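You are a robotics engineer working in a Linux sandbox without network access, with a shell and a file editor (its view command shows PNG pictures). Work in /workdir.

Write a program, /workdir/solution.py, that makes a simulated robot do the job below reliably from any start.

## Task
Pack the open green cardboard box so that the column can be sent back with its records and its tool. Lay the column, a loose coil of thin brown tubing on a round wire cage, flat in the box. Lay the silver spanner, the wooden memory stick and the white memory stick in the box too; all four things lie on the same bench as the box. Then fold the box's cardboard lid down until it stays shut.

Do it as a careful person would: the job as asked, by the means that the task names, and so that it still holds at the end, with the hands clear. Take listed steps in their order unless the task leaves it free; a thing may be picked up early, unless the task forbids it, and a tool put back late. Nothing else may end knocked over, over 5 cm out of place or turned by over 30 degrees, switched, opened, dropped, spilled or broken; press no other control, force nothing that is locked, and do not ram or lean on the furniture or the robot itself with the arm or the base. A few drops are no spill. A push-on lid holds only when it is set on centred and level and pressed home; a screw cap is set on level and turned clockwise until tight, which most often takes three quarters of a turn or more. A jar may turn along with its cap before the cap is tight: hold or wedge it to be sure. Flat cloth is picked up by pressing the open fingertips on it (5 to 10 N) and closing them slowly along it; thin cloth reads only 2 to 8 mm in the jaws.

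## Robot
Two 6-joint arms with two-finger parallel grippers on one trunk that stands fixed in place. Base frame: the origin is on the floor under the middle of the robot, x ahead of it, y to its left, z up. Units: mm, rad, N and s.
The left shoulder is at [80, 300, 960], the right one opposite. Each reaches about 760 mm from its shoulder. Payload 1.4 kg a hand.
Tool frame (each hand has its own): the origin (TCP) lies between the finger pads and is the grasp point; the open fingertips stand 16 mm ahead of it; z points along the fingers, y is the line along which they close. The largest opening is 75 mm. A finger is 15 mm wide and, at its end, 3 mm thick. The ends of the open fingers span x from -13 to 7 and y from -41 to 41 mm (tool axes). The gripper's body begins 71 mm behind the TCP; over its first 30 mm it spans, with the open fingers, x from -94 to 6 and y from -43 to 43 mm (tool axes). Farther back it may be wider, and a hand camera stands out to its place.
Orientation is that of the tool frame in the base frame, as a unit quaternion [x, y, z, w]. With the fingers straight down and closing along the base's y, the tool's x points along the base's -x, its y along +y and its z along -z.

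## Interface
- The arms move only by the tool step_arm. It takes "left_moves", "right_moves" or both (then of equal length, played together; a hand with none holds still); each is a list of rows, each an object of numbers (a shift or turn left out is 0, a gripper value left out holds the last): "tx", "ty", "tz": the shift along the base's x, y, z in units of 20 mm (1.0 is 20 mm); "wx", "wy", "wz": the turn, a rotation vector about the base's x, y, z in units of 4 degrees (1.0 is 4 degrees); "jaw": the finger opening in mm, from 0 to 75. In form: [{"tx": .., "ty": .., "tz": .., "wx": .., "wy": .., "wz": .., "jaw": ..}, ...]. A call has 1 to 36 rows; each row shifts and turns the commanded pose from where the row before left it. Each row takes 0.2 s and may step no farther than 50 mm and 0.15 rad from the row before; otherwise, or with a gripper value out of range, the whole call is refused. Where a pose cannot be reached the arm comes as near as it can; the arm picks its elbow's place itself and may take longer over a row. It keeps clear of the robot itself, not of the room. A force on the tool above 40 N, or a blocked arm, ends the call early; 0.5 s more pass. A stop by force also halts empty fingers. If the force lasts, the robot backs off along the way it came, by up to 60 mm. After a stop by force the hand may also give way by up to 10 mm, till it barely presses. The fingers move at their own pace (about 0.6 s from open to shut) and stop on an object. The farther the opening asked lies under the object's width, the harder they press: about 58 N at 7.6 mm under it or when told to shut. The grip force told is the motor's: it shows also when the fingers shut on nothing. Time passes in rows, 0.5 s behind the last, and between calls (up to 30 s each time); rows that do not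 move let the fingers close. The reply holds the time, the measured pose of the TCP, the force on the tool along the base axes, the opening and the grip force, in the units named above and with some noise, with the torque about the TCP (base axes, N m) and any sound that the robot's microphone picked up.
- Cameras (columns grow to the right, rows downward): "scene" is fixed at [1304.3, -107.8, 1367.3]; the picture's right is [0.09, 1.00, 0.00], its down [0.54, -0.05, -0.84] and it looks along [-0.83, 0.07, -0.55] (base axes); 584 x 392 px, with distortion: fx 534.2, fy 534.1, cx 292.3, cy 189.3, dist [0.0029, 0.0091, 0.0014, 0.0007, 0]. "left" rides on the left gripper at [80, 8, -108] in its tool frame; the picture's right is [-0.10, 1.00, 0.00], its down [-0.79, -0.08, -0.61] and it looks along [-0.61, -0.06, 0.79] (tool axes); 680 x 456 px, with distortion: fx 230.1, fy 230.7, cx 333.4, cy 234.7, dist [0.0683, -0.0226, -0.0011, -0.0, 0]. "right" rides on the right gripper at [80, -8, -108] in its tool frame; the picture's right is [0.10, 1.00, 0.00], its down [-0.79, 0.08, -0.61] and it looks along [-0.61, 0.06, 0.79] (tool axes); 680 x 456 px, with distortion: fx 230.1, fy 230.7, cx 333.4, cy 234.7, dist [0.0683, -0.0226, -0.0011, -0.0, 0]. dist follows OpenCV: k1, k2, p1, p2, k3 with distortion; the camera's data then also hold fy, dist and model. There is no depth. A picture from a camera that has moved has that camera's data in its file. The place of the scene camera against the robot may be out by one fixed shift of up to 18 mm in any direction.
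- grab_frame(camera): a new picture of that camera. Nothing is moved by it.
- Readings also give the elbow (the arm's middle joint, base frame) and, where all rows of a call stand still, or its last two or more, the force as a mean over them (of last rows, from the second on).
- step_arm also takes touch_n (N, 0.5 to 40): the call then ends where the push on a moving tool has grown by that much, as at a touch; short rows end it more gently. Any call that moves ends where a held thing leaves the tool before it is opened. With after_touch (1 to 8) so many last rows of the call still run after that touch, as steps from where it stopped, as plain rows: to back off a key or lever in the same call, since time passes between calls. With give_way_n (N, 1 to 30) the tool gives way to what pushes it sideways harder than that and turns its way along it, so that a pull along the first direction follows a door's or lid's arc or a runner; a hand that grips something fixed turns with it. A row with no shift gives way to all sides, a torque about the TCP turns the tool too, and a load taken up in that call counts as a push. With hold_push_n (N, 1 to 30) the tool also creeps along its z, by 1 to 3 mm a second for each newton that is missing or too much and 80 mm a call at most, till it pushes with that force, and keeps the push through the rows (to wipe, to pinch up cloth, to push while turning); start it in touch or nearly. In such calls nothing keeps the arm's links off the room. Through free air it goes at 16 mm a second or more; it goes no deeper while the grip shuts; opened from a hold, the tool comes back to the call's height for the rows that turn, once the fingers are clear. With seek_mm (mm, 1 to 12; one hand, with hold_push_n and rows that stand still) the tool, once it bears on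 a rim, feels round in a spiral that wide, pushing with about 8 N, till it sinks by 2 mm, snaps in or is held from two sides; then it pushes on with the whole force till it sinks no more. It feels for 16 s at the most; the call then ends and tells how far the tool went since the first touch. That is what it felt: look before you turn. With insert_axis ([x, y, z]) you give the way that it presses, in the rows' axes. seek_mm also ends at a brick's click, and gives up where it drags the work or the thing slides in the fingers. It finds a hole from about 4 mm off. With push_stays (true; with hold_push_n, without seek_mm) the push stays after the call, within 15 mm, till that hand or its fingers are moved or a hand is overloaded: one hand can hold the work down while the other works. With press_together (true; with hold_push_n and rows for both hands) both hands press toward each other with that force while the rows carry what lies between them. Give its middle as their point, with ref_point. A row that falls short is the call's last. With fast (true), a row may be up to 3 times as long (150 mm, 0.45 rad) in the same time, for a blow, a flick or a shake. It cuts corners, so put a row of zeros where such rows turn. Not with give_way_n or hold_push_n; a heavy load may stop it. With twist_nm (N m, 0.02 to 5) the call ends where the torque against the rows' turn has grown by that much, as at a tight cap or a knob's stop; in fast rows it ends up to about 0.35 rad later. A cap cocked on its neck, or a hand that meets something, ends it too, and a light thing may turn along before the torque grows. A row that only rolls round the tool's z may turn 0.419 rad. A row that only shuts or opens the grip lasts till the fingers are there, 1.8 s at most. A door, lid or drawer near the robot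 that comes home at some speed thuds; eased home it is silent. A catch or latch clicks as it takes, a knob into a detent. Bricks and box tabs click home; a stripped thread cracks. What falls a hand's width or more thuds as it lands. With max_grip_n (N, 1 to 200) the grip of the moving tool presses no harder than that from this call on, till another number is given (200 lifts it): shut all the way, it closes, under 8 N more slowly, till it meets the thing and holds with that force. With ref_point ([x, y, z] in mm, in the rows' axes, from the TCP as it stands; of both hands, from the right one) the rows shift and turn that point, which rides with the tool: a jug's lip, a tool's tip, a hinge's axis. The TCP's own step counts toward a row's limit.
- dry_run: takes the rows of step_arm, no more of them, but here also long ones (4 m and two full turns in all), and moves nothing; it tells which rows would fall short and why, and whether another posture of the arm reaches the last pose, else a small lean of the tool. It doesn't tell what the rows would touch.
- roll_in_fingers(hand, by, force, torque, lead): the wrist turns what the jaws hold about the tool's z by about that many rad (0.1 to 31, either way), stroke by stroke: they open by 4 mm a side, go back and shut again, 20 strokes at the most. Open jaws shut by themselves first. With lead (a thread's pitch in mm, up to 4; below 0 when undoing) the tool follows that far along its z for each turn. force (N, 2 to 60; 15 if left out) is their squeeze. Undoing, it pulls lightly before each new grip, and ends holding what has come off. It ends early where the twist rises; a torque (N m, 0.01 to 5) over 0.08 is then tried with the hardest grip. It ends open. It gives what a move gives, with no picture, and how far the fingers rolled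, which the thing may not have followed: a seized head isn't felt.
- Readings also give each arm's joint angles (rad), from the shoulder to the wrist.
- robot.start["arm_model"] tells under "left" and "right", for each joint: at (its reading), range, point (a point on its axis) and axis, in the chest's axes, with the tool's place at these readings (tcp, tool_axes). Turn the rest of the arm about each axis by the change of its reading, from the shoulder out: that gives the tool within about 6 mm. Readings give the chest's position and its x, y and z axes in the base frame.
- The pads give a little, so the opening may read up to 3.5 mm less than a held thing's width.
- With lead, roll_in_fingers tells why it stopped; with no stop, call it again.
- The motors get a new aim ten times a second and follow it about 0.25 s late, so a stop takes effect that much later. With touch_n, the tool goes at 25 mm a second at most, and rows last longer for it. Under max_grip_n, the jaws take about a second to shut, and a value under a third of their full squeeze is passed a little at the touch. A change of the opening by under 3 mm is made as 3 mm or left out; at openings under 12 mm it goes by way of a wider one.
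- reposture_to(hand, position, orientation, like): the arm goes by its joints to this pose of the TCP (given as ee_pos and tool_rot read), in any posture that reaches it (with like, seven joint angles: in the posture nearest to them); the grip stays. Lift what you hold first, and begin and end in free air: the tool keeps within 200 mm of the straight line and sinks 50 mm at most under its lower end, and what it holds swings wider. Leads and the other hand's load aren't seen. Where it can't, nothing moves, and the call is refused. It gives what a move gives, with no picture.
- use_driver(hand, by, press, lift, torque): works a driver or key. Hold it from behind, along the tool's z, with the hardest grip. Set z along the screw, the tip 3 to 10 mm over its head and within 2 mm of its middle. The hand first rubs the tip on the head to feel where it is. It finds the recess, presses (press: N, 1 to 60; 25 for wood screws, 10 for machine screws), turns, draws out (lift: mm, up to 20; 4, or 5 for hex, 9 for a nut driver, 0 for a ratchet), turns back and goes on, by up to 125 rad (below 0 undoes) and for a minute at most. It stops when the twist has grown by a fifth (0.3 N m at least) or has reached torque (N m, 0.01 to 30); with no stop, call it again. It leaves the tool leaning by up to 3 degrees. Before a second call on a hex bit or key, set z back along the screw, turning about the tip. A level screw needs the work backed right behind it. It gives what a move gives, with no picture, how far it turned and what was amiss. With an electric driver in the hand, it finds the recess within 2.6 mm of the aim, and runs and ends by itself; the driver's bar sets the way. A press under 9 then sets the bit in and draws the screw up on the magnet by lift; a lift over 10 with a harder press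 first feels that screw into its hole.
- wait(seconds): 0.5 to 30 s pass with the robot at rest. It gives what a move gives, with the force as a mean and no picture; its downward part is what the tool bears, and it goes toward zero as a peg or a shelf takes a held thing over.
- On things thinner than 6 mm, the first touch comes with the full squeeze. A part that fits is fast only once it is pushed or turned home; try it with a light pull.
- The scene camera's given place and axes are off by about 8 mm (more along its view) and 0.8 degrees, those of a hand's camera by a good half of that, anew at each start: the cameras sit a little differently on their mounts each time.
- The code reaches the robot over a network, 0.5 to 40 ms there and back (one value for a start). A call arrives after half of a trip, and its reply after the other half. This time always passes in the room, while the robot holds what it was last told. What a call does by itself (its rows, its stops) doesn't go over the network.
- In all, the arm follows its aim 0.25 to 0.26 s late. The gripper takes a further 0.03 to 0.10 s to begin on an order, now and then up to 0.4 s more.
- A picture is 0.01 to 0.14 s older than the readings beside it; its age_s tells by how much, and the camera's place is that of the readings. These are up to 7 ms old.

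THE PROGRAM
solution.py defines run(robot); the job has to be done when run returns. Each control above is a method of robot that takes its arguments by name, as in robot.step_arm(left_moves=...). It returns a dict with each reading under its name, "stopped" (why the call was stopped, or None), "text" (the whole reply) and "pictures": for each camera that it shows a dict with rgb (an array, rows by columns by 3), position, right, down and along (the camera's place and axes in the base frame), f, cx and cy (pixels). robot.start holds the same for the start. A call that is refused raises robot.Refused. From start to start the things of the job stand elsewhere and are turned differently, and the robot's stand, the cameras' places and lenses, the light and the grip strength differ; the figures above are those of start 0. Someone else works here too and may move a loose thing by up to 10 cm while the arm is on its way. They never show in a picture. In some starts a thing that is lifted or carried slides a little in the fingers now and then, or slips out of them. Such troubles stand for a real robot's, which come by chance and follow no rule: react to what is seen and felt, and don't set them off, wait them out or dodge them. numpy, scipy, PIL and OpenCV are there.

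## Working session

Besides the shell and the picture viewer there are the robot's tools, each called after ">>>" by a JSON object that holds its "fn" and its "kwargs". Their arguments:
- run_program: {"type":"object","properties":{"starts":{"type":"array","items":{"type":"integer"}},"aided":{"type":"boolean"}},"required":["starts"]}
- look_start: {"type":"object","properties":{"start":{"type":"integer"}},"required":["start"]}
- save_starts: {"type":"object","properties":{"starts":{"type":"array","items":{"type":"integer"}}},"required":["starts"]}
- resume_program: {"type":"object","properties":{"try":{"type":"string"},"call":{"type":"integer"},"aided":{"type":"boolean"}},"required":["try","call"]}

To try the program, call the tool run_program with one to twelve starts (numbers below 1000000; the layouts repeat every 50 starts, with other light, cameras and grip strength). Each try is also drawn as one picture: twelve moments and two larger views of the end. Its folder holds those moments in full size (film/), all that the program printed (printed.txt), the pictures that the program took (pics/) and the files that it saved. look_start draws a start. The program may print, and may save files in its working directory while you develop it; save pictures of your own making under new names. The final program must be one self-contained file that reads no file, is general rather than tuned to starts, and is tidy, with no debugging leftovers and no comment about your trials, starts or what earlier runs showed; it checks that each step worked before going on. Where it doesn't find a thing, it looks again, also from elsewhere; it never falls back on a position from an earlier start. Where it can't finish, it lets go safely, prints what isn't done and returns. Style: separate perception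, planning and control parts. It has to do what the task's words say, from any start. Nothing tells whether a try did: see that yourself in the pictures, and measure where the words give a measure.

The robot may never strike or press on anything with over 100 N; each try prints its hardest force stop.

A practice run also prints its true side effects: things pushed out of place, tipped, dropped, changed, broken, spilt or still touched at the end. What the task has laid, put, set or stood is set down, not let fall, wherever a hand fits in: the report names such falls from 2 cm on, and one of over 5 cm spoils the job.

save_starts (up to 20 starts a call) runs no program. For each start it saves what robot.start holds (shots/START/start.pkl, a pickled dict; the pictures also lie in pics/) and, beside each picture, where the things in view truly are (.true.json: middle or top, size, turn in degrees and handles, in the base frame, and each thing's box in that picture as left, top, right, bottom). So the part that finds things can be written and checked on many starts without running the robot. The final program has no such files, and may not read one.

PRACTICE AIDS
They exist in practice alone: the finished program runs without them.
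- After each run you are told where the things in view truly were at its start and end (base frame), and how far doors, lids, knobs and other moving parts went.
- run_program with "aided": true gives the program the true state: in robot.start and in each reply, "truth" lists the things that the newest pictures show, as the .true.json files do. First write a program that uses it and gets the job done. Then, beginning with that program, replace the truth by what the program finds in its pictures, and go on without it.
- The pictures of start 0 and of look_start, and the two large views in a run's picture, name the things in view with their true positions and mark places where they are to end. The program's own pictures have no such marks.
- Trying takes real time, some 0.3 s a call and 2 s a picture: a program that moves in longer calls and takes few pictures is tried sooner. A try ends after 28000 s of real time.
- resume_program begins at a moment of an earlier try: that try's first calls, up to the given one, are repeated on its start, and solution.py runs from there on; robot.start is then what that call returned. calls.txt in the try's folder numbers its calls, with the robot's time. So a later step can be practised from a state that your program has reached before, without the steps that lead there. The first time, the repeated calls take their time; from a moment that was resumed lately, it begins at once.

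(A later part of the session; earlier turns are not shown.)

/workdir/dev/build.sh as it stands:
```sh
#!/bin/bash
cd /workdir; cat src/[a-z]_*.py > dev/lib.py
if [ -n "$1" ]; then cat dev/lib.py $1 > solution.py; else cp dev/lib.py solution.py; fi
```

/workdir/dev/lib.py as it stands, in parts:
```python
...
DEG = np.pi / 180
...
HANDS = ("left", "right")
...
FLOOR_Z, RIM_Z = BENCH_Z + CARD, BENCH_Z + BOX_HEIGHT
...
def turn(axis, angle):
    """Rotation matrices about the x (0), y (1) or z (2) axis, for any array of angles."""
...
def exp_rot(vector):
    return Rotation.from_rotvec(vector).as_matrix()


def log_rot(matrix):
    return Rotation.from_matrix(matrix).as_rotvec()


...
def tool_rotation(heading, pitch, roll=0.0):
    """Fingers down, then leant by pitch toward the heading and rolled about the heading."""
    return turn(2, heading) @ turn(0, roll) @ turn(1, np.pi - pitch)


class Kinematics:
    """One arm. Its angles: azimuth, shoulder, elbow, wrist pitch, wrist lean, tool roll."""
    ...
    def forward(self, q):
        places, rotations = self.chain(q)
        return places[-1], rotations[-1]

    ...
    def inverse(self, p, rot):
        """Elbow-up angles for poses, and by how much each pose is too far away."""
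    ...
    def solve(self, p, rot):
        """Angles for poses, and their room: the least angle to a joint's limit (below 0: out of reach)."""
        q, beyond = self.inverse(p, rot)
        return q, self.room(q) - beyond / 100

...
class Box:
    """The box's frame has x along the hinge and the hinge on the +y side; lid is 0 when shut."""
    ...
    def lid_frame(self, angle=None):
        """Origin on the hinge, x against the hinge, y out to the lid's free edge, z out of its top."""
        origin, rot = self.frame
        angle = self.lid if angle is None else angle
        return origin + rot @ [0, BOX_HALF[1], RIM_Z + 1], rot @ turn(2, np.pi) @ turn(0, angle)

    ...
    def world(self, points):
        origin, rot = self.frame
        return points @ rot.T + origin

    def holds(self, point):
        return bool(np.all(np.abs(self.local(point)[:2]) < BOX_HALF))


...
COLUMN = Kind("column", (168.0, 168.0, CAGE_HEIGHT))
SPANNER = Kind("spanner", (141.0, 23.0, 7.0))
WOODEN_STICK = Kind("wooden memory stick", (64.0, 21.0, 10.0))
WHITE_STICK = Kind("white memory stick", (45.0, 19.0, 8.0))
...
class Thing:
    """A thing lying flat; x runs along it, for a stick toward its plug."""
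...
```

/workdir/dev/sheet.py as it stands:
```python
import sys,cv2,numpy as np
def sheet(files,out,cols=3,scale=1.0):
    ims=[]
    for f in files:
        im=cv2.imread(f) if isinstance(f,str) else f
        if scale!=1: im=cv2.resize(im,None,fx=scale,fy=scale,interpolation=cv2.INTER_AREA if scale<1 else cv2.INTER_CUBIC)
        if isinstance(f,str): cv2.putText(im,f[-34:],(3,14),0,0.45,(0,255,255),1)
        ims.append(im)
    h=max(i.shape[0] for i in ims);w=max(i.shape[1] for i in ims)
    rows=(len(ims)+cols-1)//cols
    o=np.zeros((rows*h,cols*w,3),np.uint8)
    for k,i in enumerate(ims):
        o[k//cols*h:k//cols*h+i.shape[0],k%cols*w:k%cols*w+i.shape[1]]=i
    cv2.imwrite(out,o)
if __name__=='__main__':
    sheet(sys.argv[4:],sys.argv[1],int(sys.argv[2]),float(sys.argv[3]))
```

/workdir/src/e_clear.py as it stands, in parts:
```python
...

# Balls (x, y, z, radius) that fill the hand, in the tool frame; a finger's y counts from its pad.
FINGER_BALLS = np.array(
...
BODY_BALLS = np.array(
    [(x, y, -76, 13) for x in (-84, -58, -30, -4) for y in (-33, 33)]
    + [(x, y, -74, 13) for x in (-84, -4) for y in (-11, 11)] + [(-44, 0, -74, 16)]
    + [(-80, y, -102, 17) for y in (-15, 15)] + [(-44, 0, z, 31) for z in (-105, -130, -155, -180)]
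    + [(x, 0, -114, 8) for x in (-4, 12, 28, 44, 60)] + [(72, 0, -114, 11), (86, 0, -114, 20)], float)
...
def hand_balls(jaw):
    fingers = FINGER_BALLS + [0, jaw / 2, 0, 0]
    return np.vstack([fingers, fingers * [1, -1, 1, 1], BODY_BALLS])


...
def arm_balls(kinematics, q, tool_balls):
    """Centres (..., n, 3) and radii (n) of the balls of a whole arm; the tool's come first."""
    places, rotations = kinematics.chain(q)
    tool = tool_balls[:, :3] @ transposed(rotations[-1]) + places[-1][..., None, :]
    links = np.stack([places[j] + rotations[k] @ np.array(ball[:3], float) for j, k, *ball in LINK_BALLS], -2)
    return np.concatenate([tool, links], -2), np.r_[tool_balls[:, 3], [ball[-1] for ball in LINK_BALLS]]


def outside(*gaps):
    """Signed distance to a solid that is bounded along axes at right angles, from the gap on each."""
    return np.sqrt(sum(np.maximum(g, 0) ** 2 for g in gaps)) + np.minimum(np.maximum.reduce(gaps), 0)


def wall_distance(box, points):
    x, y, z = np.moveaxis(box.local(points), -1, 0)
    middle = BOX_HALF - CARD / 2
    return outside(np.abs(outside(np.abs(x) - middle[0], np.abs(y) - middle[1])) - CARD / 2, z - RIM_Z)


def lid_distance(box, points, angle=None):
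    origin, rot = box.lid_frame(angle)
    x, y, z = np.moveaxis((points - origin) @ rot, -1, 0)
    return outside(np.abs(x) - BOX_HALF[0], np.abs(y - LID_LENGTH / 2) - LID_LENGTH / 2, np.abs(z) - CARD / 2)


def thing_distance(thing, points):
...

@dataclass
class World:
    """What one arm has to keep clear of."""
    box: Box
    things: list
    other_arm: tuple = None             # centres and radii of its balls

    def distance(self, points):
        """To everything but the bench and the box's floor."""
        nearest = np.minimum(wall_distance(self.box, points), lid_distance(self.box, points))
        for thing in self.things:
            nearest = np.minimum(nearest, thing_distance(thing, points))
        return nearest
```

```bash
cd /workdir/src; python3 - <<'E'
s=open('e_clear.py').read()
s=s[:s.index('@dataclass\nclass World')]
s+='''@dataclass
class World:
    """What one arm has to keep clear of."""
    box: Box
    things: list
    other_arm: tuple                    # centres and radii of its balls

    def distance(self, points):
        """To everything but the bench and the box's floor."""
        nearest = np.minimum(wall_distance(self.box, points), lid_distance(self.box, points))
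        for thing in self.things:
            nearest = np.minimum(nearest, thing_distance(thing, points))
        beam = outside(points[..., 0] - BEAM_FRONT, points[..., 2] - BEAM_TOP)
        return np.minimum(nearest, beam)

    def other_arm_distance(self, points):
        centres, radii = self.other_arm
        squares = (points ** 2).sum(-1)[..., None] - 2 * points @ centres.T + (centres ** 2).sum(-1)
        return (np.sqrt(np.maximum(squares, 0)) - radii).min(-1)


class Body:
    """An arm in its world, with a given opening and what it holds."""

    def __init__(self, kinematics, world, jaw, load=None):
        self.kinematics, self.world = kinematics, world
        self.balls = hand_balls(jaw) if load is None else np.vstack([hand_balls(jaw), load])

    def gaps(self, q):
        centres, radii = arm_balls(self.kinematics, q, self.balls)
        gaps = np.minimum(self.world.distance(centres), centres[..., 2] - FLOOR_Z)
        gaps[..., ::3] = np.minimum(gaps[..., ::3], self.world.other_arm_distance(centres[..., ::3, :]) - 30)
        return gaps - radii

    def clearance(self, q):
        return self.gaps(q).min(-1)


'''
s=s.replace("# Balls (x, y, z, radius) that","BEAM_FRONT, BEAM_TOP = 150.0, 905.0      # the beam that carries the arms\n# Balls (x, y, z, radius) that")
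open('e_clear.py','w').write(s)
E
cat > f_path.py <<'E'
# ======================================================================================
# Planning: paths
# ======================================================================================

JOINT_REACH = np.array([550.0, 500.0, 380.0, 260.0, 200.0, 130.0])    # mm that the hand sweeps per rad


def sweep(dq):
    return np.linalg.norm(dq * JOINT_REACH, axis=-1)


def resample(path, step=None, count=None):
    along = np.r_[0, np.cumsum(sweep(np.diff(path, axis=0)) + 1e-6)]
    at = np.linspace(0, along[-1], count or int(along[-1] / step) + 2)
    return np.column_stack([np.interp(at, along, joint) for joint in path.T])


def connect(body, start, goal, margin, rng, tries=400):
    """A path that keeps the margin, by two random trees that grow toward each other."""
    kin = body.kinematics
    low = np.maximum(kin.low + 0.05, np.minimum(start, goal) - [0.5, 0.9, 0.6, 1.2, 1.0, 1.5])
    high = np.minimum(kin.high - 0.05, np.maximum(start, goal) + [0.5, 0.3, 1.0, 0.8, 1.0, 1.5])

    def grow(tree, target):
        nodes, parents = tree
        near = int(np.argmin(sweep(np.array(nodes) - target)))
        line = resample(np.array([nodes[near], target]), 9)[1:]
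        blocked = np.flatnonzero(body.clearance(line) < margin)
        free = line[:blocked[0]] if len(blocked) else line
        for q in free[::-5][::-1]:
            nodes.append(q)
            parents.append(near)
            near = len(nodes) - 1
        return len(free) > 0, len(blocked) == 0

    def branch(tree):
        nodes, parents = tree
        index, line = len(nodes) - 1, []
        while index >= 0:
            line.append(nodes[index])
            index = parents[index]
        return line

    trees = ([start], [-1]), ([goal], [-1])
    if grow(trees[0], goal)[1]:
        return np.array([start, goal])
    for attempt in range(tries):
        own, other = trees[attempt % 2], trees[1 - attempt % 2]
        target = rng.uniform(low, high)
        if attempt % 4 < 2:
            target = own[0][rng.integers(len(own[0]))] + rng.normal(size=6) * 70 / JOINT_REACH
        if grow(own, np.clip(target, kin.low + 0.05, kin.high - 0.05))[0] and grow(other, own[0][-1])[1]:
            return np.array(branch(trees[0])[::-1] + branch(trees[1]))
    return None


def relax(body, path, margin, wanted=45.0, rounds=120):
    """Shortens a path like a rubber band while it is pushed off whatever is near."""
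    kin = body.kinematics
    probes = np.vstack([np.zeros(6), np.diag(0.5 / JOINT_REACH)])

    def strain(q):
        near = np.maximum(wanted - body.gaps(q), 0) / wanted
        return 40 * (near ** 6).sum(-1) ** 0.5 + 300 * np.maximum(0.25 - kin.room(q), 0) ** 2

    for level in (70, 35, 18):
        count = int(np.clip(sweep(np.diff(path, axis=0)).sum() / level, 4, 44))
        for _ in range(rounds // 3):
            trial = resample(path, count=count)
            value = strain(trial[1:-1, None] + probes)
            push = (value[:, :1] - value[:, 1:]) / 0.5
            spacing = sweep(trial[1] - trial[0])
            pull = (trial[:-2] + trial[2:] - 2 * trial[1:-1]) * JOINT_REACH
            step = 0.35 * pull + np.clip(push * spacing ** 2 / 150, -3, 3)
            moved = trial.copy()
            moved[1:-1] = np.clip(trial[1:-1] + step / JOINT_REACH, kin.low + 0.03, kin.high - 0.03)
            if body.clearance(resample(moved, 9)).min() < margin:
                moved = trial + 0.3 * (moved - trial)
                if body.clearance(resample(moved, 9)).min() < margin:
                    break
            path = moved
    return path


def plan_path(body, start, goal, rng):
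    """Joint angles from start to goal, as clear of everything as can be had; None if there is no way."""
    ends = body.clearance(np.array([start, goal])).min()
    for margin in (20, 12, 7, 3):
        margin = min(margin, ends - 2)
        path = connect(body, start, goal, margin, rng)
        if path is not None:
            return relax(body, shorten(body, path, margin), margin - 1)
    return None


def shorten(body, path, margin):
    kept, index = [path[0]], 0
    while index < len(path) - 1:
        index = next((j for j in range(len(path) - 1, index + 1, -1)
                      if body.clearance(resample(path[[index, j]], 9)).min() >= margin), index + 1)
        kept.append(path[index])
    return np.array(kept)


E
cd ../dev; cat > exp_base.py <<'E'
import pickle,time
NAMES={COLUMN:'capillary column',SPANNER:'10 mm spanner',WOODEN_STICK:'wooden memory stick',WHITE_STICK:'white memory stick'}
np.set_printoptions(precision=1,suppress=True)
def tdict(r): return {t['name']+('T' if 'top' in t else ''):t for t in r['truth']}
def true_world(th):
    l=th['column box lid']; 
    b=th.get('column box')
    if b is None:
        yaw=np.arctan2(-l['axis'][1],-l['axis'][0]); c=np.array(l['pivot'][:2])-107.5*np.array([-np.sin(yaw),np.cos(yaw)])
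    else: yaw=b['yaw']*DEG;c=b['centre']
    box=Box(c[0],c[1],yaw,l['now']*DEG)
    T={k:Thing(k,np.array(th[n]['centre'],float),(th[n]['yaw']+(90 if 'stick' in n else 0))*DEG) for k,n in NAMES.items() if n in th}
    return box,T
class X:
    def __init__(s,robot):
        s.robot=robot;s.r=robot.start;s.th=tdict(s.r);s.box,s.T=true_world(s.th)
        s.K={h:Kinematics(s.r['arm_model'][h],np.array(s.r['chest position'])) for h in HANDS}
        s.cmd={h:s.pose(h) for h in HANDS};s.rng=np.random.default_rng(0);s.log=[]
    def pose(s,h): return np.array(s.r[h+'_ee_pos']),Rotation.from_quat(s.r[h+'_tool_rot']).as_matrix()
    def q(s,h): return s.K[h].inverse(*s.pose(h))[0]
    def body(s,h,jaw=None,load=None,things=None):
        o='left' if h=='right' else 'right'
        return Body(s.K[h],World(s.box,list(s.T.values()) if things is None else things,arm_balls(s.K[o],s.q(o),BODY_BALLS[[0,7,15,17,25]]+[0,0,0,25])),s.r[h+'_gripper_width'] if jaw is None else jaw,load)
    def poses(s,h,P,R,jaw=None,**kw):
        rows=[];p0,R0=s.cmd[h]
        for p,r in zip(P,R):
            row=dict(zip(['tx','ty','tz','wx','wy','wz'],map(float,[*(p-p0)/20,*log_rot(r@R0.T)/DEG/4])))
            if jaw is not None: row['jaw']=jaw
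            rows.append(row);p0,R0=p,r
        for i in range(0,len(rows),36):
            s.r=s.robot.step_arm(**{h+'_moves':rows[i:i+36]},**kw);s.th.update(tdict(s.r))
            if s.r['stopped']:
                print('  stopped',s.r['stopped']);s.cmd[h]=s.pose(h);return False
        s.cmd[h]=(p0,R0);return True
    def line(s,h,p,R=None,step=10,jaw=None,**kw):
        p0,R0=s.cmd[h];R=R0 if R is None else R;w=log_rot(R@R0.T)
        n=int(max(np.linalg.norm(p-p0)/step,np.linalg.norm(w)/0.08))+1;t=np.arange(1,n+1)[:,None]/n
        return s.poses(h,p0+t*(p-p0),exp_rot(t*w)@R0,jaw,**kw)
    def goto(s,h,p,R,jaw=None,**kw):
        q,room=s.K[h].solve(np.array(p,float),R);assert room>0,room
        b=s.body(h,jaw,**kw);path=plan_path(b,s.K[h].inverse(*s.cmd[h])[0],q,s.rng)
        path=resample(path,17)
        return s.poses(h,*s.K[h].forward(path[1:]),jaw)
    def pic(s,*cams):
        for c in cams:
            g=s.robot.grab_frame(camera=c);s.th.update(tdict(g));s.log.append((c,g['pictures'][c],{k:v for k,v in s.r.items() if k not in('pictures','text')},dict(s.th)))
    def say(s,h,tag=''):
        l=s.th['column box lid']
        print(tag,'p',s.pose(h)[0],'err',s.pose(h)[0]-s.cmd[h][0],'F',s.r[h+'_ft_force'],'w',s.r[h+'_gripper_width'],'lid',l['now'],l['pivot'])
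    def save(s): pickle.dump((s.log,s.robot.start),open('log.pkl','wb'))
E
cat > exp2.py <<'E'
def run(robot):
    x=X(robot);b=x.box
    # close-ups of the column
    c=x.T[COLUMN].centre
    x.goto('left',c+[-100,0,50],tool_rotation(0,.3));x.pic('left')
    x.goto('left',c+[-95,0,20],tool_rotation(0,.6));x.pic('left')
    x.goto('left',[380,400,950],tool_rotation(0,.5))
    # open the lid further
    R=tool_rotation(50*DEG,70*DEG)
    def on(a,r,off,xx=80):
        o,L=b.lid_frame(a*DEG);return o+L@[xx,r,off]
    x.goto('right',on(80,180,-60),R,jaw=0)
    for a in (85,95,100,103):
        x.line('right',on(a,180,-12),step=5);x.pic('scene');x.say('right',f'open {a}')
    x.line('right',on(80,180,-80));x.pic('scene');x.say('right','back')
    x.r=robot.wait(seconds=10);x.pic('scene');x.say('right','wait')
    x.box.lid=x.th['column box lid']['now']*DEG
    x.goto('right',[380,-350,950],tool_rotation(0,.5))
    # close it
    a0=x.box.lid/DEG
    R=tool_rotation(-40*DEG,60*DEG)
    x.goto('left',on(a0,160,50,50),R,jaw=0)
    for a in (70,55,40,25,10,3,0,-2):
        R=tool_rotation(-40*DEG,(35+25*max(a,0)/70)*DEG)
        x.line('left',on(a+7,160,15,50),R,step=6) if a>3 else 0
        x.line('left',on(a,160,15,50),R,step=6);x.pic('scene');x.say('left',f'close {a}')
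        x.line('left',on(a+12,160,15,50),R,step=6);x.pic('scene');x.say('left',f'   eased')
    x.line('left',on(30,160,15,50),R,step=6);x.r=robot.wait(seconds=10);x.pic('scene');x.say('left',f'   end')
    x.save()
E
./build.sh "dev/exp_base.py dev/exp2.py"
```

```text
(no output)
```

>>> {"fn": "run_program", "kwargs": {"starts": [35], "aided": true}}

```text
start 35: the program ran to its end; ended at 106 s after 60 calls; force stops 0; side effects: none; picture: runs/004_start35/film.png
truly, at the start (base frame, mm): capillary column middle [556.0, 350.0, 767.0], turned -123.0 degrees; column box top [568.0, -3.0, 753.0], turned 2.0 degrees; wooden memory stick middle [401.0, -183.0, 755.0], turned -10.0 degrees; white memory stick middle [400.0, -309.0, 754.0], turned -23.0 degrees; 10 mm spanner middle [534.0, -255.0, 753.0], turned -96.0 degrees; column box lid middle [565.0, 86.0, 955.0], turned to 79.9 degrees (shut 0.0, open 100.0); column box middle [568.0, -3.0, 799.0], turned 2.0 degrees; headspace vial middle [805.0, -260.0, 787.0], turned -90.0 degrees
truly, at the end (base frame, mm): capillary column middle [556.0, 350.0, 767.0], turned -123.0 degrees; wooden memory stick middle [401.0, -183.0, 755.0], turned -10.0 degrees; white memory stick middle [400.0, -309.0, 754.0], turned -23.0 degrees; 10 mm spanner middle [534.0, -255.0, 753.0], turned -96.0 degrees; column box lid middle [566.0, 0.0, 849.0], turned to -0.0 degrees (shut 0.0, open 100.0); column box middle [566.0, 0.0, 799.0], turned 1.0 degrees; vial cap middle [804.0, -100.0, 782.0], turned -90.0 degrees; preparation rack middle [840.0, -150.0, 761.0], turned -90.0 degrees; headspace cap middle [805.0, -260.0, 821.0], turned -90.0 degrees; headspace vial middle [805.0, -260.0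, 787.0], turned -90.0 degrees; headspace vial middle [813.0, -312.0, 787.0], turned -90.0 degrees
truly, parts that move: column box lid turns from 0 (shut) to 100 (open) degrees: 79.9 at the start, -0 to 100 on the way, -0 at the end
.2 1029.3] err [ 0.2 -2.8  2. ] F [-1.6, -2.3, -1.9] w 0.0 lid 87.2 [564.0, 104.0, 849.0]
open 95 p [ 483.   102.9 1032.4] err [-1.2 -2.5  3. ] F [-3.8, -3.7, -1.2] w 0.0 lid 96.4 [564.0, 104.0, 849.0]
open 100 p [ 484.1  117.5 1032.4] err [ 0.5 -3.6  4.1] F [-3.7, -4.5, -1.5] w 0.0 lid 100.0 [564.0, 105.0, 849.0]
open 103 p [ 485.2  125.7 1032.3] err [ 1.9 -4.7  5.2] F [-7.0, -6.8, -1.6] w 0.0 lid 100.0 [564.0, 109.0, 849.0]
back p [ 487.1   -6.9 1006.9] err [-1.   1.4 -5.5] F [5.9, 5.1, 1.8] w 0.0 lid 99.9 [564.0, 108.0, 849.0]
wait p [ 487.1   -7.5 1006.2] err [-1.   0.8 -6.2] F [2.7, 1.5, 0.4] w 0.0 lid 99.9 [564.0, 108.0, 849.0]
close 70 p [ 512.9   64.3 1003.3] err [-2.8  2.2 -1.2] F [-3.3, 2.9, -1.1] w 0.0 lid 69.9 [564.0, 108.0, 849.0]
   eased p [ 518.3   92.  1008.3] err [ 3.8 -3.3 -1.2] F [6.2, -3.2, 1.0] w 0.0 lid 69.9 [564.0, 108.0, 849.0]
close 55 p [515.2  26.  987.7] err [-1.9  2.7 -1. ] F [-7.6, 5.1, -2.2] w 0.0 lid -0.0 [564.0, 108.0, 849.0]
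   eased p [519.1  50.6 999.3] err [ 3.1 -3.4 -2.8] F [3.5, -1.0, -0.2] w 0.0 lid -0.0 [564.0, 108.0, 849.0]
close 40 p [516.7  -7.8 964.4] err [-1.5  2.4  1.1] F [-5.1, 4.3, -0.6] w 0.0 lid -0.0 [564.0, 108.0, 849.0]
   eased p [519.6  13.  979.9] err [ 2.3 -3.1 -4.4] F [4.6, -2.8, 0.8] w 0.0 lid -0.0 [564.0, 108.0, 849.0]
close 25 p [518.9 -34.4 934.4] err [-0.2  1.5  4.2] F [-0.2, 2.0, 1.9] w 0.0 lid -0.0 [564.0, 108.0, 849.0]
   eased p [518.  -17.6 946.9] err [ -0.4  -1.6 -10.4] F [-2.5, 0.7, -2.1] w 0.0 lid -0.0 [564.0, 108.0, 849.0]
close 10 p [519.4 -51.1 897.2] err [-0.3  1.1  5.6] F [-2.1, 1.5, 1.5] w 0.0 lid -0.0 [564.0, 108.0, 849.0]
   eased p [516.7 -41.1 910.2] err [ -2.6  -1.1 -12.6] F [0.5, -2.0, -1.7] w 0.0 lid -0.0 [564.0, 108.0, 849.0]
close 3 p [521.5 -55.6 880.5] err [1.7 0.6 8.1] F [-5.0, 4.8, 0.6] w 0.0 lid -0.0 [564.0, 108.0, 849.0]
   eased p [517.7 -48.8 893.3] err [ -1.8  -0.9 -11.6] F [-1.9, 0.9, -2.5] w 0.0 lid -0.0 [564.0, 108.0, 849.0]
close 0 p [521.2 -54.8 875.8] err [ 1.3  2.4 11.8] F [-4.8, 5.6, 2.2] w 0.0 lid -0.0 [564.0, 107.0, 849.0]
   eased p [519.5 -50.  889.6] err [-0.1  0.6 -7.3] F [2.8, -2.4, -1.7] w 0.0 lid -0.0 [564.0, 107.0, 849.0]
close -2 p [524.4 -58.1 876.4] err [ 4.5 -0.5 18. ] F [5.2, -2.7, 3.8] w 0.0 lid -0.0 [565.0, 107.0, 849.0]
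   eased p [518.9 -51.9 883.2] err [-0.8  0.3 -8.4] F [-2.5, 2.8, -1.6] w 0.0 lid -0.0 [565.0, 107.0, 849.0]
   end p [518.1 -29.  930.5] err [ -0.8  -0.7 -11.5] F [-0.1, -0.1, -2.0] w 0.0 lid -0.0 [565.0, 107.0, 849.0]
```

```bash
cd /workdir; python3 - <<'E'
import pickle,cv2,sys
sys.path.insert(0,'dev')
from sheet import sheet
log,_=pickle.load(open('runs/004_start35/log.pkl','rb'))
ims=[cv2.resize(l[1]['rgb'][100:340,180:490,::-1],None,fx=3,fy=3,interpolation=cv2.INTER_CUBIC) for l in log[:2]]
ims.append(cv2.resize(cv2.imread('shots/12/pics/000_left.png')[30:270,290:600],None,fx=3,fy=3,interpolation=cv2.INTER_CUBIC))
ims.append(cv2.resize(cv2.imread('shots/3/pics/000_scene.png')[272:392,330:485],None,fx=6,fy=6,interpolation=cv2.INTER_CUBIC))
sheet(ims,'view/a.png',2)
print([l[2].keys() for l in log[10:11]])
E
```

```text
[dict_keys(['stopped', 't', 'left_ee_pos', 'left_tool_rot', 'left_ft_force', 'left_moment', 'left_gripper_width', 'left_grasp_force', 'left_joint angles', 'left_elbow', 'right_ee_pos', 'right_tool_rot', 'right_ft_force', 'right_moment', 'right_gripper_width', 'right_grasp_force', 'right_joint angles', 'right_elbow', "left joints allow a turn about the tool's z of", 'chest position', 'chest axes', 'heard', 'truth'])]
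```

View /workdir/view/a.png

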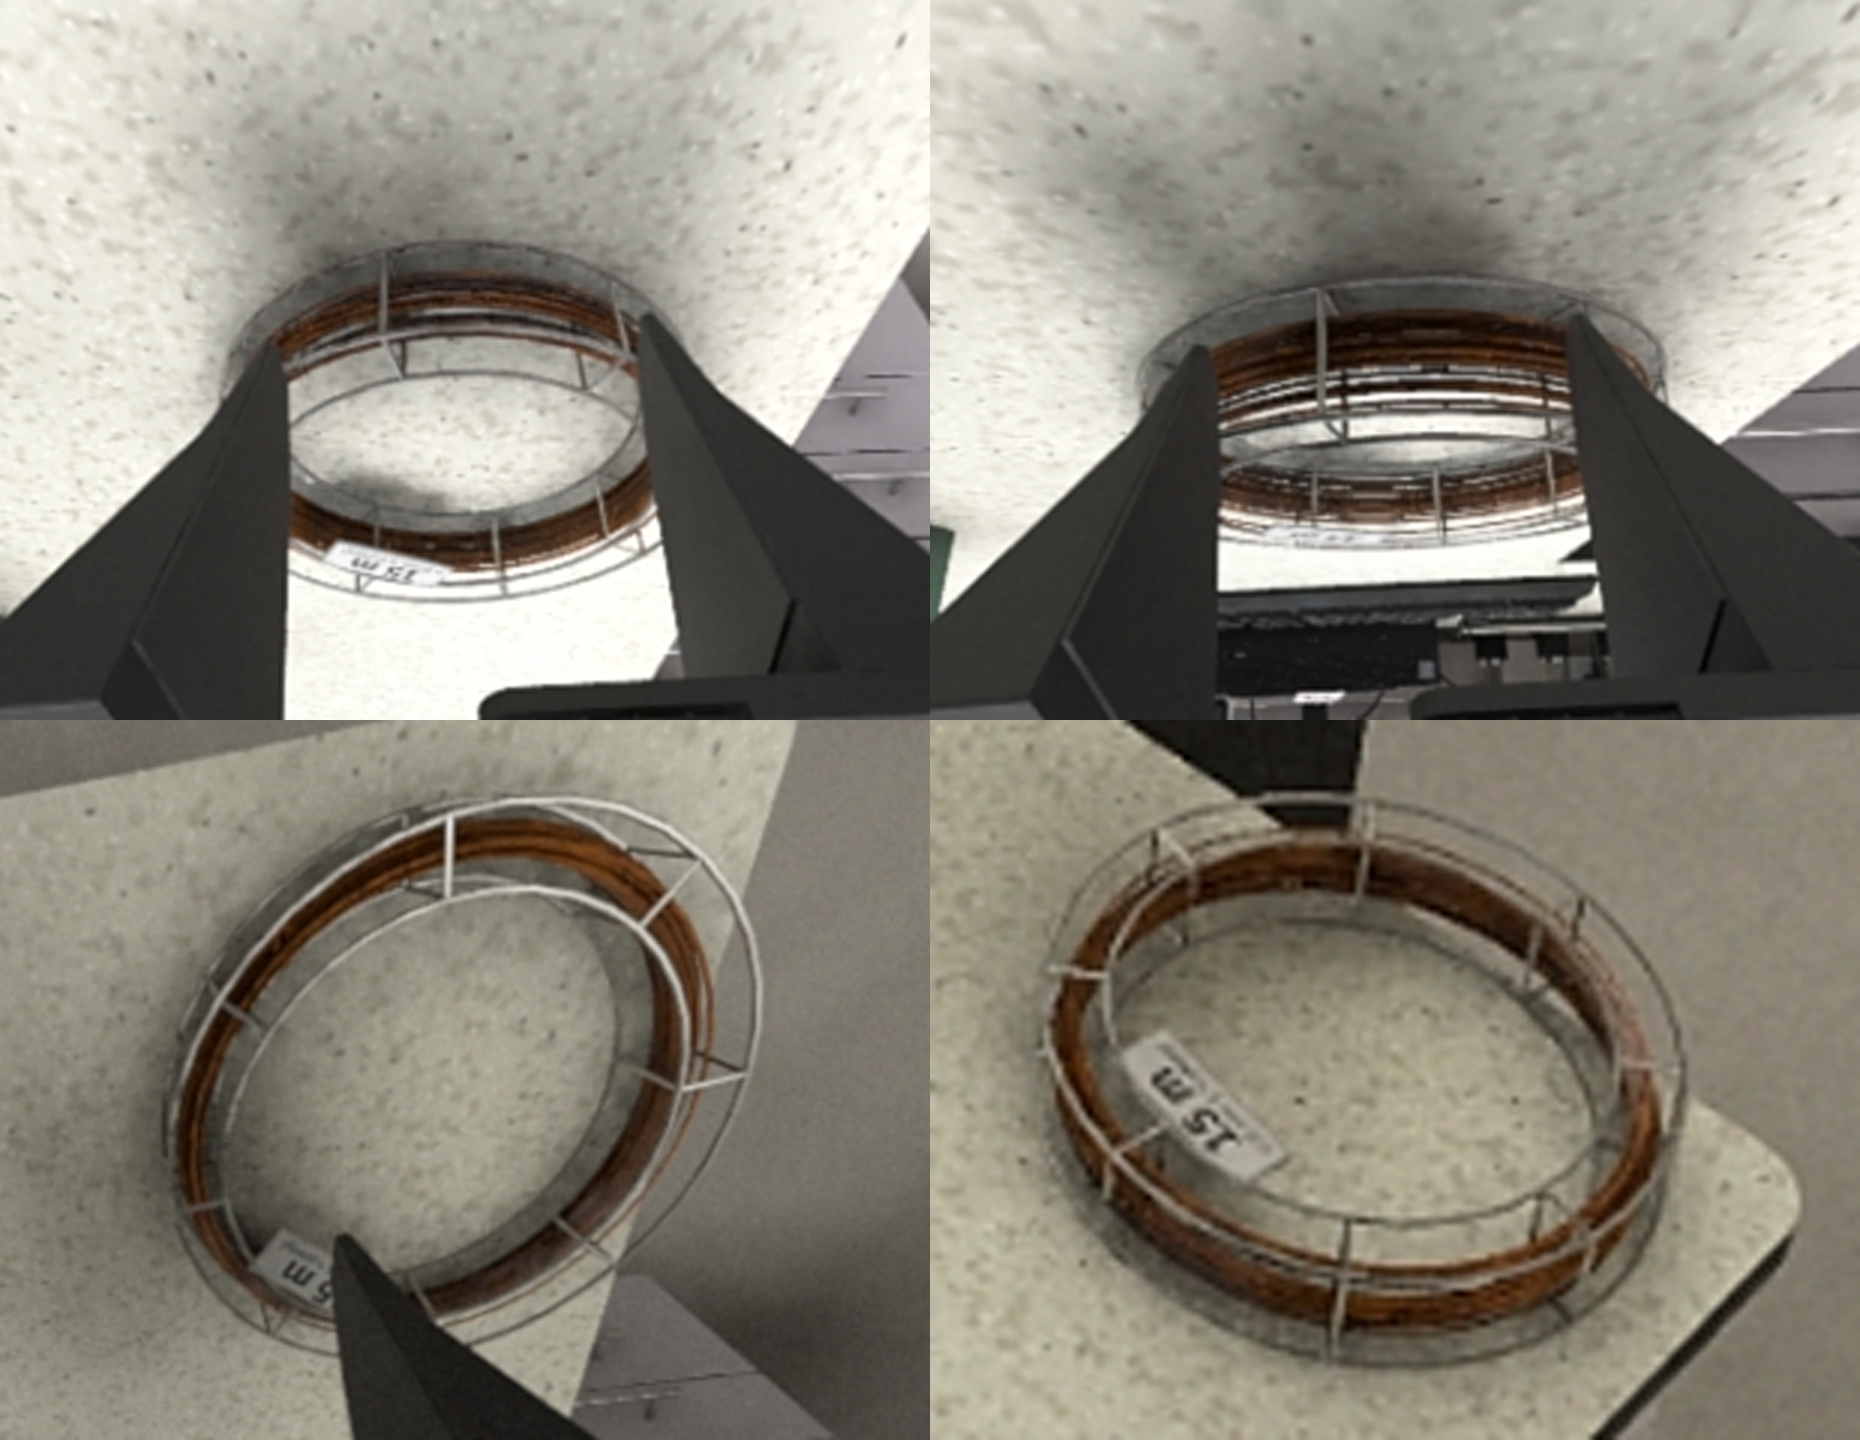

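```bash
cd /workdir/dev; cat > exp3.py <<'E'
def run(robot):
    x=X(robot);b=x.box
    def col(tag):
        x.pic('scene','left');t=x.th['capillary column'];print(tag,t['centre'],'tilt',t['tilt'],t['foot_top_z'],'p',x.pose('left')[0],'w',x.r['left_gripper_width'],x.r['left_grasp_force'],x.r['left_ft_force'],x.r.get('heard'))
    for head,pitch,roll,side,z,g in((0,30,0,-1,2,25),(90,0,-30,-1,5,25),(-45,30,20,-1,5,60)):
        c=np.array(x.th['capillary column']['centre'])
        R=tool_rotation(head*DEG,pitch*DEG,roll*DEG)
        yv=turn(2,head*DEG)[:,1]
        if yv[0]>0.1: side=-1
        elif yv[0]<-0.1: side=1
        if head==90: R=tool_rotation(head*DEG,pitch*DEG,30*DEG)
        p=c+side*74*yv+[0,0,z]
        print('tool z',R[:,2].round(2).tolist(),'p',p)
        x.goto('left',p-R[:,2]*70,R,jaw=55,things=[])
        x.line('left',p,step=8);x.line('left',x.cmd['left'][0]+p-x.pose('left')[0],step=4);col('down')
        x.poses('left',[x.cmd['left'][0]],[R],jaw=0,max_grip_n=g);col('shut')
        p0=x.cmd['left'][0]
        x.line('left',p0+[0,0,70]);col('up')
        x.r=robot.wait(seconds=5);col('wait')
        x.line('left',p0+[0,0,12 if roll else 0],step=5);col('set')
        x.poses('left',[x.cmd['left'][0]],[R],jaw=50);col('open')
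        x.line('left',p0-R[:,2]*80);col('off')
    x.goto('left',[380,450,950],tool_rotation(0,.5),things=[])
    # drag the box by its front wall
    R=tool_rotation(b.yaw,15*DEG)
    p=b.world(np.array([-40,-106,830.]))
    x.goto('right',p+[0,0,60],R,jaw=40);x.line('right',p);x.poses('right',[p],[R],jaw=0,max_grip_n=30)
    def bx(tag):
        x.pic('scene');print(tag,x.th['column box']['centre'],x.th['column box']['yaw'],x.th['column box']['tilt'],x.r.get('heard'));x.say('right')
    bx('grip')
    c=np.array([b.x,b.y,830.])
    for a in (10,20,30,40):
        x.line('right',c+[0,1.5*a,0]+turn(2,-a*DEG)@(p-c),turn(2,-a*DEG)@R,step=5);bx(f'turn {a}')
    x.poses('right',[x.cmd['right'][0]],[x.cmd['right'][1]],jaw=40)
    x.line('right',x.cmd['right'][0]+[-15,0,70]);bx('off')
    x.save()
E
./build.sh "dev/exp_base.py dev/exp3.py"
```

```text
(no output)
```

>>> {"fn": "run_program", "kwargs": {"starts": [35], "aided": true}}

```text
start 35: the program crashed; ended at 26 s after 23 calls; force stops 0; side effects: none; picture: runs/005_start35/film.png
truly, at the start (base frame, mm): capillary column middle [556.0, 350.0, 767.0], turned -123.0 degrees; column box top [568.0, -3.0, 753.0], turned 2.0 degrees; wooden memory stick middle [401.0, -183.0, 755.0], turned -10.0 degrees; white memory stick middle [400.0, -309.0, 754.0], turned -23.0 degrees; 10 mm spanner middle [534.0, -255.0, 753.0], turned -96.0 degrees; column box lid middle [565.0, 86.0, 955.0], turned to 79.9 degrees (shut 0.0, open 100.0); column box middle [568.0, -3.0, 799.0], turned 2.0 degrees; headspace vial middle [805.0, -260.0, 787.0], turned -90.0 degrees
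truly, at the end (base frame, mm): capillary column middle [560.0, 348.0, 767.0], turned -126.0 degrees; column box top [568.0, -3.0, 753.0], turned 2.0 degrees; wooden memory stick middle [401.0, -183.0, 755.0], turned -10.0 degrees; white memory stick middle [400.0, -309.0, 754.0], turned -23.0 degrees; 10 mm spanner middle [534.0, -255.0, 753.0], turned -96.0 degrees; column box lid middle [565.0, 86.0, 955.0], turned to 79.9 degrees (shut 0.0, open 100.0); column box middle [568.0, -3.0, 799.0], turned 2.0 degrees; headspace vial middle [805.0, -260.0, 787.0], turned -90.0 degrees
truly, parts that move: column box lid turns from 0 (shut) to 100 (open) degrees: 79.9 at the start, 79.9 to 79.9 on the way, 79.9 at the end
tool z [0.5, 0.0, -0.87] p [556. 276. 769.]
down [556.0, 350.0, 767.0] tilt 0 [750.0, 784.0] p [553.9 276.6 773.7] w 55.0 0.1 [-8.9, 1.0, 5.8] None
shut [561.0, 349.0, 768.0] tilt 1 [749.0, 787.0] p [563.  276.8 774.7] w 20.2 21.7 [-3.9, 0.9, 3.8] None
up [549.0, 349.0, 813.0] tilt 3 [790.0, 836.0] p [552.1 276.7 820.9] w 20.2 21.2 [0.6, 0.4, -3.2] None
wait [550.0, 349.0, 814.0] tilt 3 [790.0, 837.0] p [552.5 276.7 821.3] w 20.2 21.2 [-0.2, -0.3, -2.9] None
set [560.0, 348.0, 768.0] tilt 1 [749.0, 787.0] p [562.5 275.9 774.8] w 20.2 21.6 [-1.4, 0.3, 4.1] None
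open [560.0, 348.0, 767.0] tilt 0 [750.0, 784.0] p [563.9 272.1 775.4] w 50.1 0.0 [-0.6, -0.9, 3.6] None
off [560.0, 348.0, 767.0] tilt 0 [750.0, 784.0] p [520.8 274.1 829. ] w 50.1 0.1 [5.7, -0.7, -1.5] None
tool z [-0.5, 0.0, -0.87] p [486. 348. 772.]
Traceback (most recent call last):
  File "solution.py", line 469, in run
    x.goto('left',p-R[:,2]*70,R,jaw=55,things=[])
    ~~~~~~^^^^^^^^^^^^^^^^^^^^^^^^^^^^^^^^^^^^^^^
  File "solution.py", line 445, in goto
    q,room=s.K[h].solve(np.array(p,float),R);assert room>0,room
                                                    ^^^^^^
AssertionError: -1.034293468322629
```

```bash
cd /workdir; d=$(ls -d runs/* | tail -1); echo $d; cut -c1-200 $d/printed.txt; python3 -c "
import pickle
log,_=pickle.load(open('runs/004_start35/log.pkl','rb'))
print([l[2].get('heard') for l in log])"
```

```text
runs/005_start35
tool z [0.5, 0.0, -0.87] p [556. 276. 769.]
down [556.0, 350.0, 767.0] tilt 0 [750.0, 784.0] p [553.9 276.6 773.7] w 55.0 0.1 [-8.9, 1.0, 5.8] None
shut [561.0, 349.0, 768.0] tilt 1 [749.0, 787.0] p [563.  276.8 774.7] w 20.2 21.7 [-3.9, 0.9, 3.8] None
up [549.0, 349.0, 813.0] tilt 3 [790.0, 836.0] p [552.1 276.7 820.9] w 20.2 21.2 [0.6, 0.4, -3.2] None
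wait [550.0, 349.0, 814.0] tilt 3 [790.0, 837.0] p [552.5 276.7 821.3] w 20.2 21.2 [-0.2, -0.3, -2.9] None
set [560.0, 348.0, 768.0] tilt 1 [749.0, 787.0] p [562.5 275.9 774.8] w 20.2 21.6 [-1.4, 0.3, 4.1] None
open [560.0, 348.0, 767.0] tilt 0 [750.0, 784.0] p [563.9 272.1 775.4] w 50.1 0.0 [-0.6, -0.9, 3.6] None
off [560.0, 348.0, 767.0] tilt 0 [750.0, 784.0] p [520.8 274.1 829. ] w 50.1 0.1 [5.7, -0.7, -1.5] None
tool z [-0.5, 0.0, -0.87] p [486. 348. 772.]
Traceback (most recent call last):
  File "solution.py", line 469, in run
    x.goto('left',p-R[:,2]*70,R,jaw=55,things=[])
    ~~~~~~^^^^^^^^^^^^^^^^^^^^^^^^^^^^^^^^^^^^^^^
  File "solution.py", line 445, in goto
    q,room=s.K[h].solve(np.array(p,float),R);assert room>0,room
                                                    ^^^^^^
AssertionError: -1.034293468322629
[None, None, None, None, None, None, None, None, None, None, 'thud', None, None, None, None, None, None, None, None, None, None, None, None, None, None]
```

```bash
cd /workdir/dev; sed -i 's/        if head==90: R=.*/        if head==90: R=tool_rotation(head*DEG,pitch*DEG,30*DEG)@np.eye(3) if tool_rotation(head*DEG,0,30*DEG)[0,2]>0 else tool_rotation(head*DEG,0,-30*DEG)/; s/((0,30,0,-1,2,25),(90,0,-30,-1,5,25),(-45,30,20,-1,5,60))/((90,0,-30,-1,3,25),(45,25,-18,-1,3,60))/' exp3.py; ./build.sh "dev/exp_base.py dev/exp3.py"
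```

```text
(no output)
```

>>> {"fn": "run_program", "kwargs": {"starts": [35], "aided": true}}

```text
start 35: the program ran to its end; ended at 73 s after 62 calls; force stops 1, the hardest at 40 N; side effects: column box was pushed out of place; picture: runs/006_start35/film.png
truly, at the start (base frame, mm): capillary column middle [556.0, 350.0, 767.0], turned -123.0 degrees; column box top [568.0, -3.0, 753.0], turned 2.0 degrees; wooden memory stick middle [401.0, -183.0, 755.0], turned -10.0 degrees; white memory stick middle [400.0, -309.0, 754.0], turned -23.0 degrees; 10 mm spanner middle [534.0, -255.0, 753.0], turned -96.0 degrees; column box lid middle [565.0, 86.0, 955.0], turned to 79.9 degrees (shut 0.0, open 100.0); column box middle [568.0, -3.0, 799.0], turned 2.0 degrees; headspace vial middle [805.0, -260.0, 787.0], turned -90.0 degrees
truly, at the end (base frame, mm): capillary column middle [576.0, 358.0, 767.0], turned -120.0 degrees; column box top [579.0, 56.0, 753.0], turned -39.0 degrees; wooden memory stick middle [401.0, -183.0, 755.0], turned -10.0 degrees; white memory stick middle [400.0, -309.0, 754.0], turned -23.0 degrees; 10 mm spanner middle [534.0, -255.0, 753.0], turned -96.0 degrees; column box lid middle [632.0, 120.0, 954.0], turned to 77.1 degrees (shut 0.0, open 100.0); column box middle [579.0, 56.0, 799.0], turned -39.0 degrees; vial cap middle [804.0, -100.0, 782.0], turned -90.0 degrees; preparation rack middle [840.0, -150.0, 761.0], turned -90.0 degrees
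truly, parts that move: column box lid turns from 0 (shut) to 100 (open) degrees: 79.9 at the start, 77.1 to 79.9 on the way, 77.1 at the end
0 [750.0, 784.0] p [472.9 350.8 781.1] w 55.2 1.7 [-18.2, 2.0, 29.3] None
  stopped stopped in row 1 (left hand): the force on the tool passed its limit at 40 N (the readings are from after the stop); the commanded pose is now the measured one
shut [554.0, 350.0, 767.0] tilt 0 [750.0, 784.0] p [471.3 350.8 783.6] w 47.5 0.0 [0.2, 0.3, 0.7] None
up [554.0, 350.0, 767.0] tilt 0 [750.0, 784.0] p [471.  350.1 844.4] w 47.5 0.1 [3.0, 1.6, -2.7] None
wait [554.0, 350.0, 767.0] tilt 0 [750.0, 784.0] p [471.3 350.4 844.6] w 47.5 0.0 [0.3, 1.7, -2.0] None
set [554.0, 350.0, 767.0] tilt 0 [750.0, 784.0] p [477.5 352.1 798. ] w 47.5 0.1 [-0.4, 0.1, 1.8] None
open [554.0, 350.0, 767.0] tilt 0 [750.0, 784.0] p [472.4 352.  787.6] w 50.4 0.1 [3.4, 2.5, -2.7] None
off [554.0, 350.0, 767.0] tilt 0 [750.0, 784.0] p [436.4 351.5 848.5] w 50.4 0.1 [0.8, -0.9, -2.3] None
tool z [0.5, 0.1, -0.86] p [501.7 402.3 770. ]
down [554.0, 350.0, 767.0] tilt 0 [750.0, 784.0] p [495.3 401.1 779.6] w 55.6 1.0 [-13.8, -2.5, 20.4] None
shut [579.0, 365.0, 796.0] tilt 21 [750.0, 842.0] p [521.7 410.5 779.8] w 18.3 58.1 [-5.4, -0.3, 8.7] None
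up [563.0, 359.0, 824.0] tilt 18 [777.0, 870.0] p [504.8 403.5 813.3] w 18.3 58.4 [-0.9, 0.3, -2.7] None
wait [564.0, 359.0, 825.0] tilt 18 [778.0, 871.0] p [505.  403.7 814.1] w 18.3 58.1 [-0.3, 1.2, -3.7] None
set [574.0, 361.0, 794.0] tilt 20 [748.0, 840.0] p [516.2 407.  780.2] w 18.3 58.3 [-1.5, 0.4, 6.4] None
open [578.0, 358.0, 767.0] tilt 0 [750.0, 784.0] p [522.6 403.2 784.3] w 50.2 0.0 [-1.9, -0.2, 6.0] None
off [576.0, 358.0, 767.0] tilt 0 [750.0, 784.0] p [475.2 394.2 822.5] w 50.3 0.1 [5.0, 1.4, -0.8] None
grip [572.0, 0.0, 799.0] 0.0 0 None
 p [ 532.7 -111.5  836.4] err [ 1.  -1.2  6.4] F [5.1, 1.1, 3.0] w 2.9 lid 78.6 [573.0, 107.0, 850.0]
turn 10 [574.0, 8.0, 799.0] -9.0 0 None
 p [518.8 -95.7 836.3] err [ 5.2 -8.3  6.3] F [2.6, -0.9, 2.4] w 2.9 lid 78.5 [591.0, 115.0, 849.0]
turn 20 [575.0, 23.0, 800.0] -20.0 1 None
 p [502.  -69.9 836.6] err [ 4.8 -8.4  6.6] F [-5.1, -4.6, 0.2] w 2.9 lid 78.5 [611.0, 124.0, 852.0]
turn 30 [578.0, 41.0, 804.0] -30.0 3 None
 p [489.9 -39.4 837.2] err [ 7.  -6.6  7.2] F [-2.6, -2.9, 0.9] w 2.9 lid 78.4 [630.0, 132.0, 860.0]
turn 40 [578.0, 54.0, 806.0] -39.0 4 None
 p [478.7 -11.2 837.7] err [ 7.5 -9.3  7.7] F [-9.9, -10.1, 0.7] w 2.9 lid 78.4 [644.0, 135.0, 863.0]
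off [579.0, 56.0, 799.0] -39.0 0 None
 p [456.7  -6.1 889.4] err [  0.5  -4.2 -10.6] F [7.5, 4.0, -1.2] w 39.8 lid 77.1 [647.0, 139.0, 849.0]
```

```bash
cd /workdir; d=$(ls -d runs/* | tail -1); echo $d; cut -c1-200 $d/printed.txt | head -20
```

```text
runs/006_start35
tool z [0.5, 0.0, -0.87] p [482. 350. 770.]
down [556.0, 350.0, 767.0] tilt 0 [750.0, 784.0] p [472.9 350.8 781.1] w 55.2 1.7 [-18.2, 2.0, 29.3] None
  stopped stopped in row 1 (left hand): the force on the tool passed its limit at 40 N (the readings are from after the stop); the commanded pose is now the measured one
shut [554.0, 350.0, 767.0] tilt 0 [750.0, 784.0] p [471.3 350.8 783.6] w 47.5 0.0 [0.2, 0.3, 0.7] None
up [554.0, 350.0, 767.0] tilt 0 [750.0, 784.0] p [471.  350.1 844.4] w 47.5 0.1 [3.0, 1.6, -2.7] None
wait [554.0, 350.0, 767.0] tilt 0 [750.0, 784.0] p [471.3 350.4 844.6] w 47.5 0.0 [0.3, 1.7, -2.0] None
set [554.0, 350.0, 767.0] tilt 0 [750.0, 784.0] p [477.5 352.1 798. ] w 47.5 0.1 [-0.4, 0.1, 1.8] None
open [554.0, 350.0, 767.0] tilt 0 [750.0, 784.0] p [472.4 352.  787.6] w 50.4 0.1 [3.4, 2.5, -2.7] None
off [554.0, 350.0, 767.0] tilt 0 [750.0, 784.0] p [436.4 351.5 848.5] w 50.4 0.1 [0.8, -0.9, -2.3] None
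tool z [0.5, 0.1, -0.86] p [501.7 402.3 770. ]
down [554.0, 350.0, 767.0] tilt 0 [750.0, 784.0] p [495.3 401.1 779.6] w 55.6 1.0 [-13.8, -2.5, 20.4] None
shut [579.0, 365.0, 796.0] tilt 21 [750.0, 842.0] p [521.7 410.5 779.8] w 18.3 58.1 [-5.4, -0.3, 8.7] None
up [563.0, 359.0, 824.0] tilt 18 [777.0, 870.0] p [504.8 403.5 813.3] w 18.3 58.4 [-0.9, 0.3, -2.7] None
wait [564.0, 359.0, 825.0] tilt 18 [778.0, 871.0] p [505.  403.7 814.1] w 18.3 58.1 [-0.3, 1.2, -3.7] None
set [574.0, 361.0, 794.0] tilt 20 [748.0, 840.0] p [516.2 407.  780.2] w 18.3 58.3 [-1.5, 0.4, 6.4] None
open [578.0, 358.0, 767.0] tilt 0 [750.0, 784.0] p [522.6 403.2 784.3] w 50.2 0.0 [-1.9, -0.2, 6.0] None
off [576.0, 358.0, 767.0] tilt 0 [750.0, 784.0] p [475.2 394.2 822.5] w 50.3 0.1 [5.0, 1.4, -0.8] None
grip [572.0, 0.0, 799.0] 0.0 0 None
 p [ 532.7 -111.5  836.4] err [ 1.  -1.2  6.4] F [5.1, 1.1, 3.0] w 2.9 lid 78.6 [573.0, 107.0, 850.0]
turn 10 [574.0, 8.0, 799.0] -9.0 0 None
```

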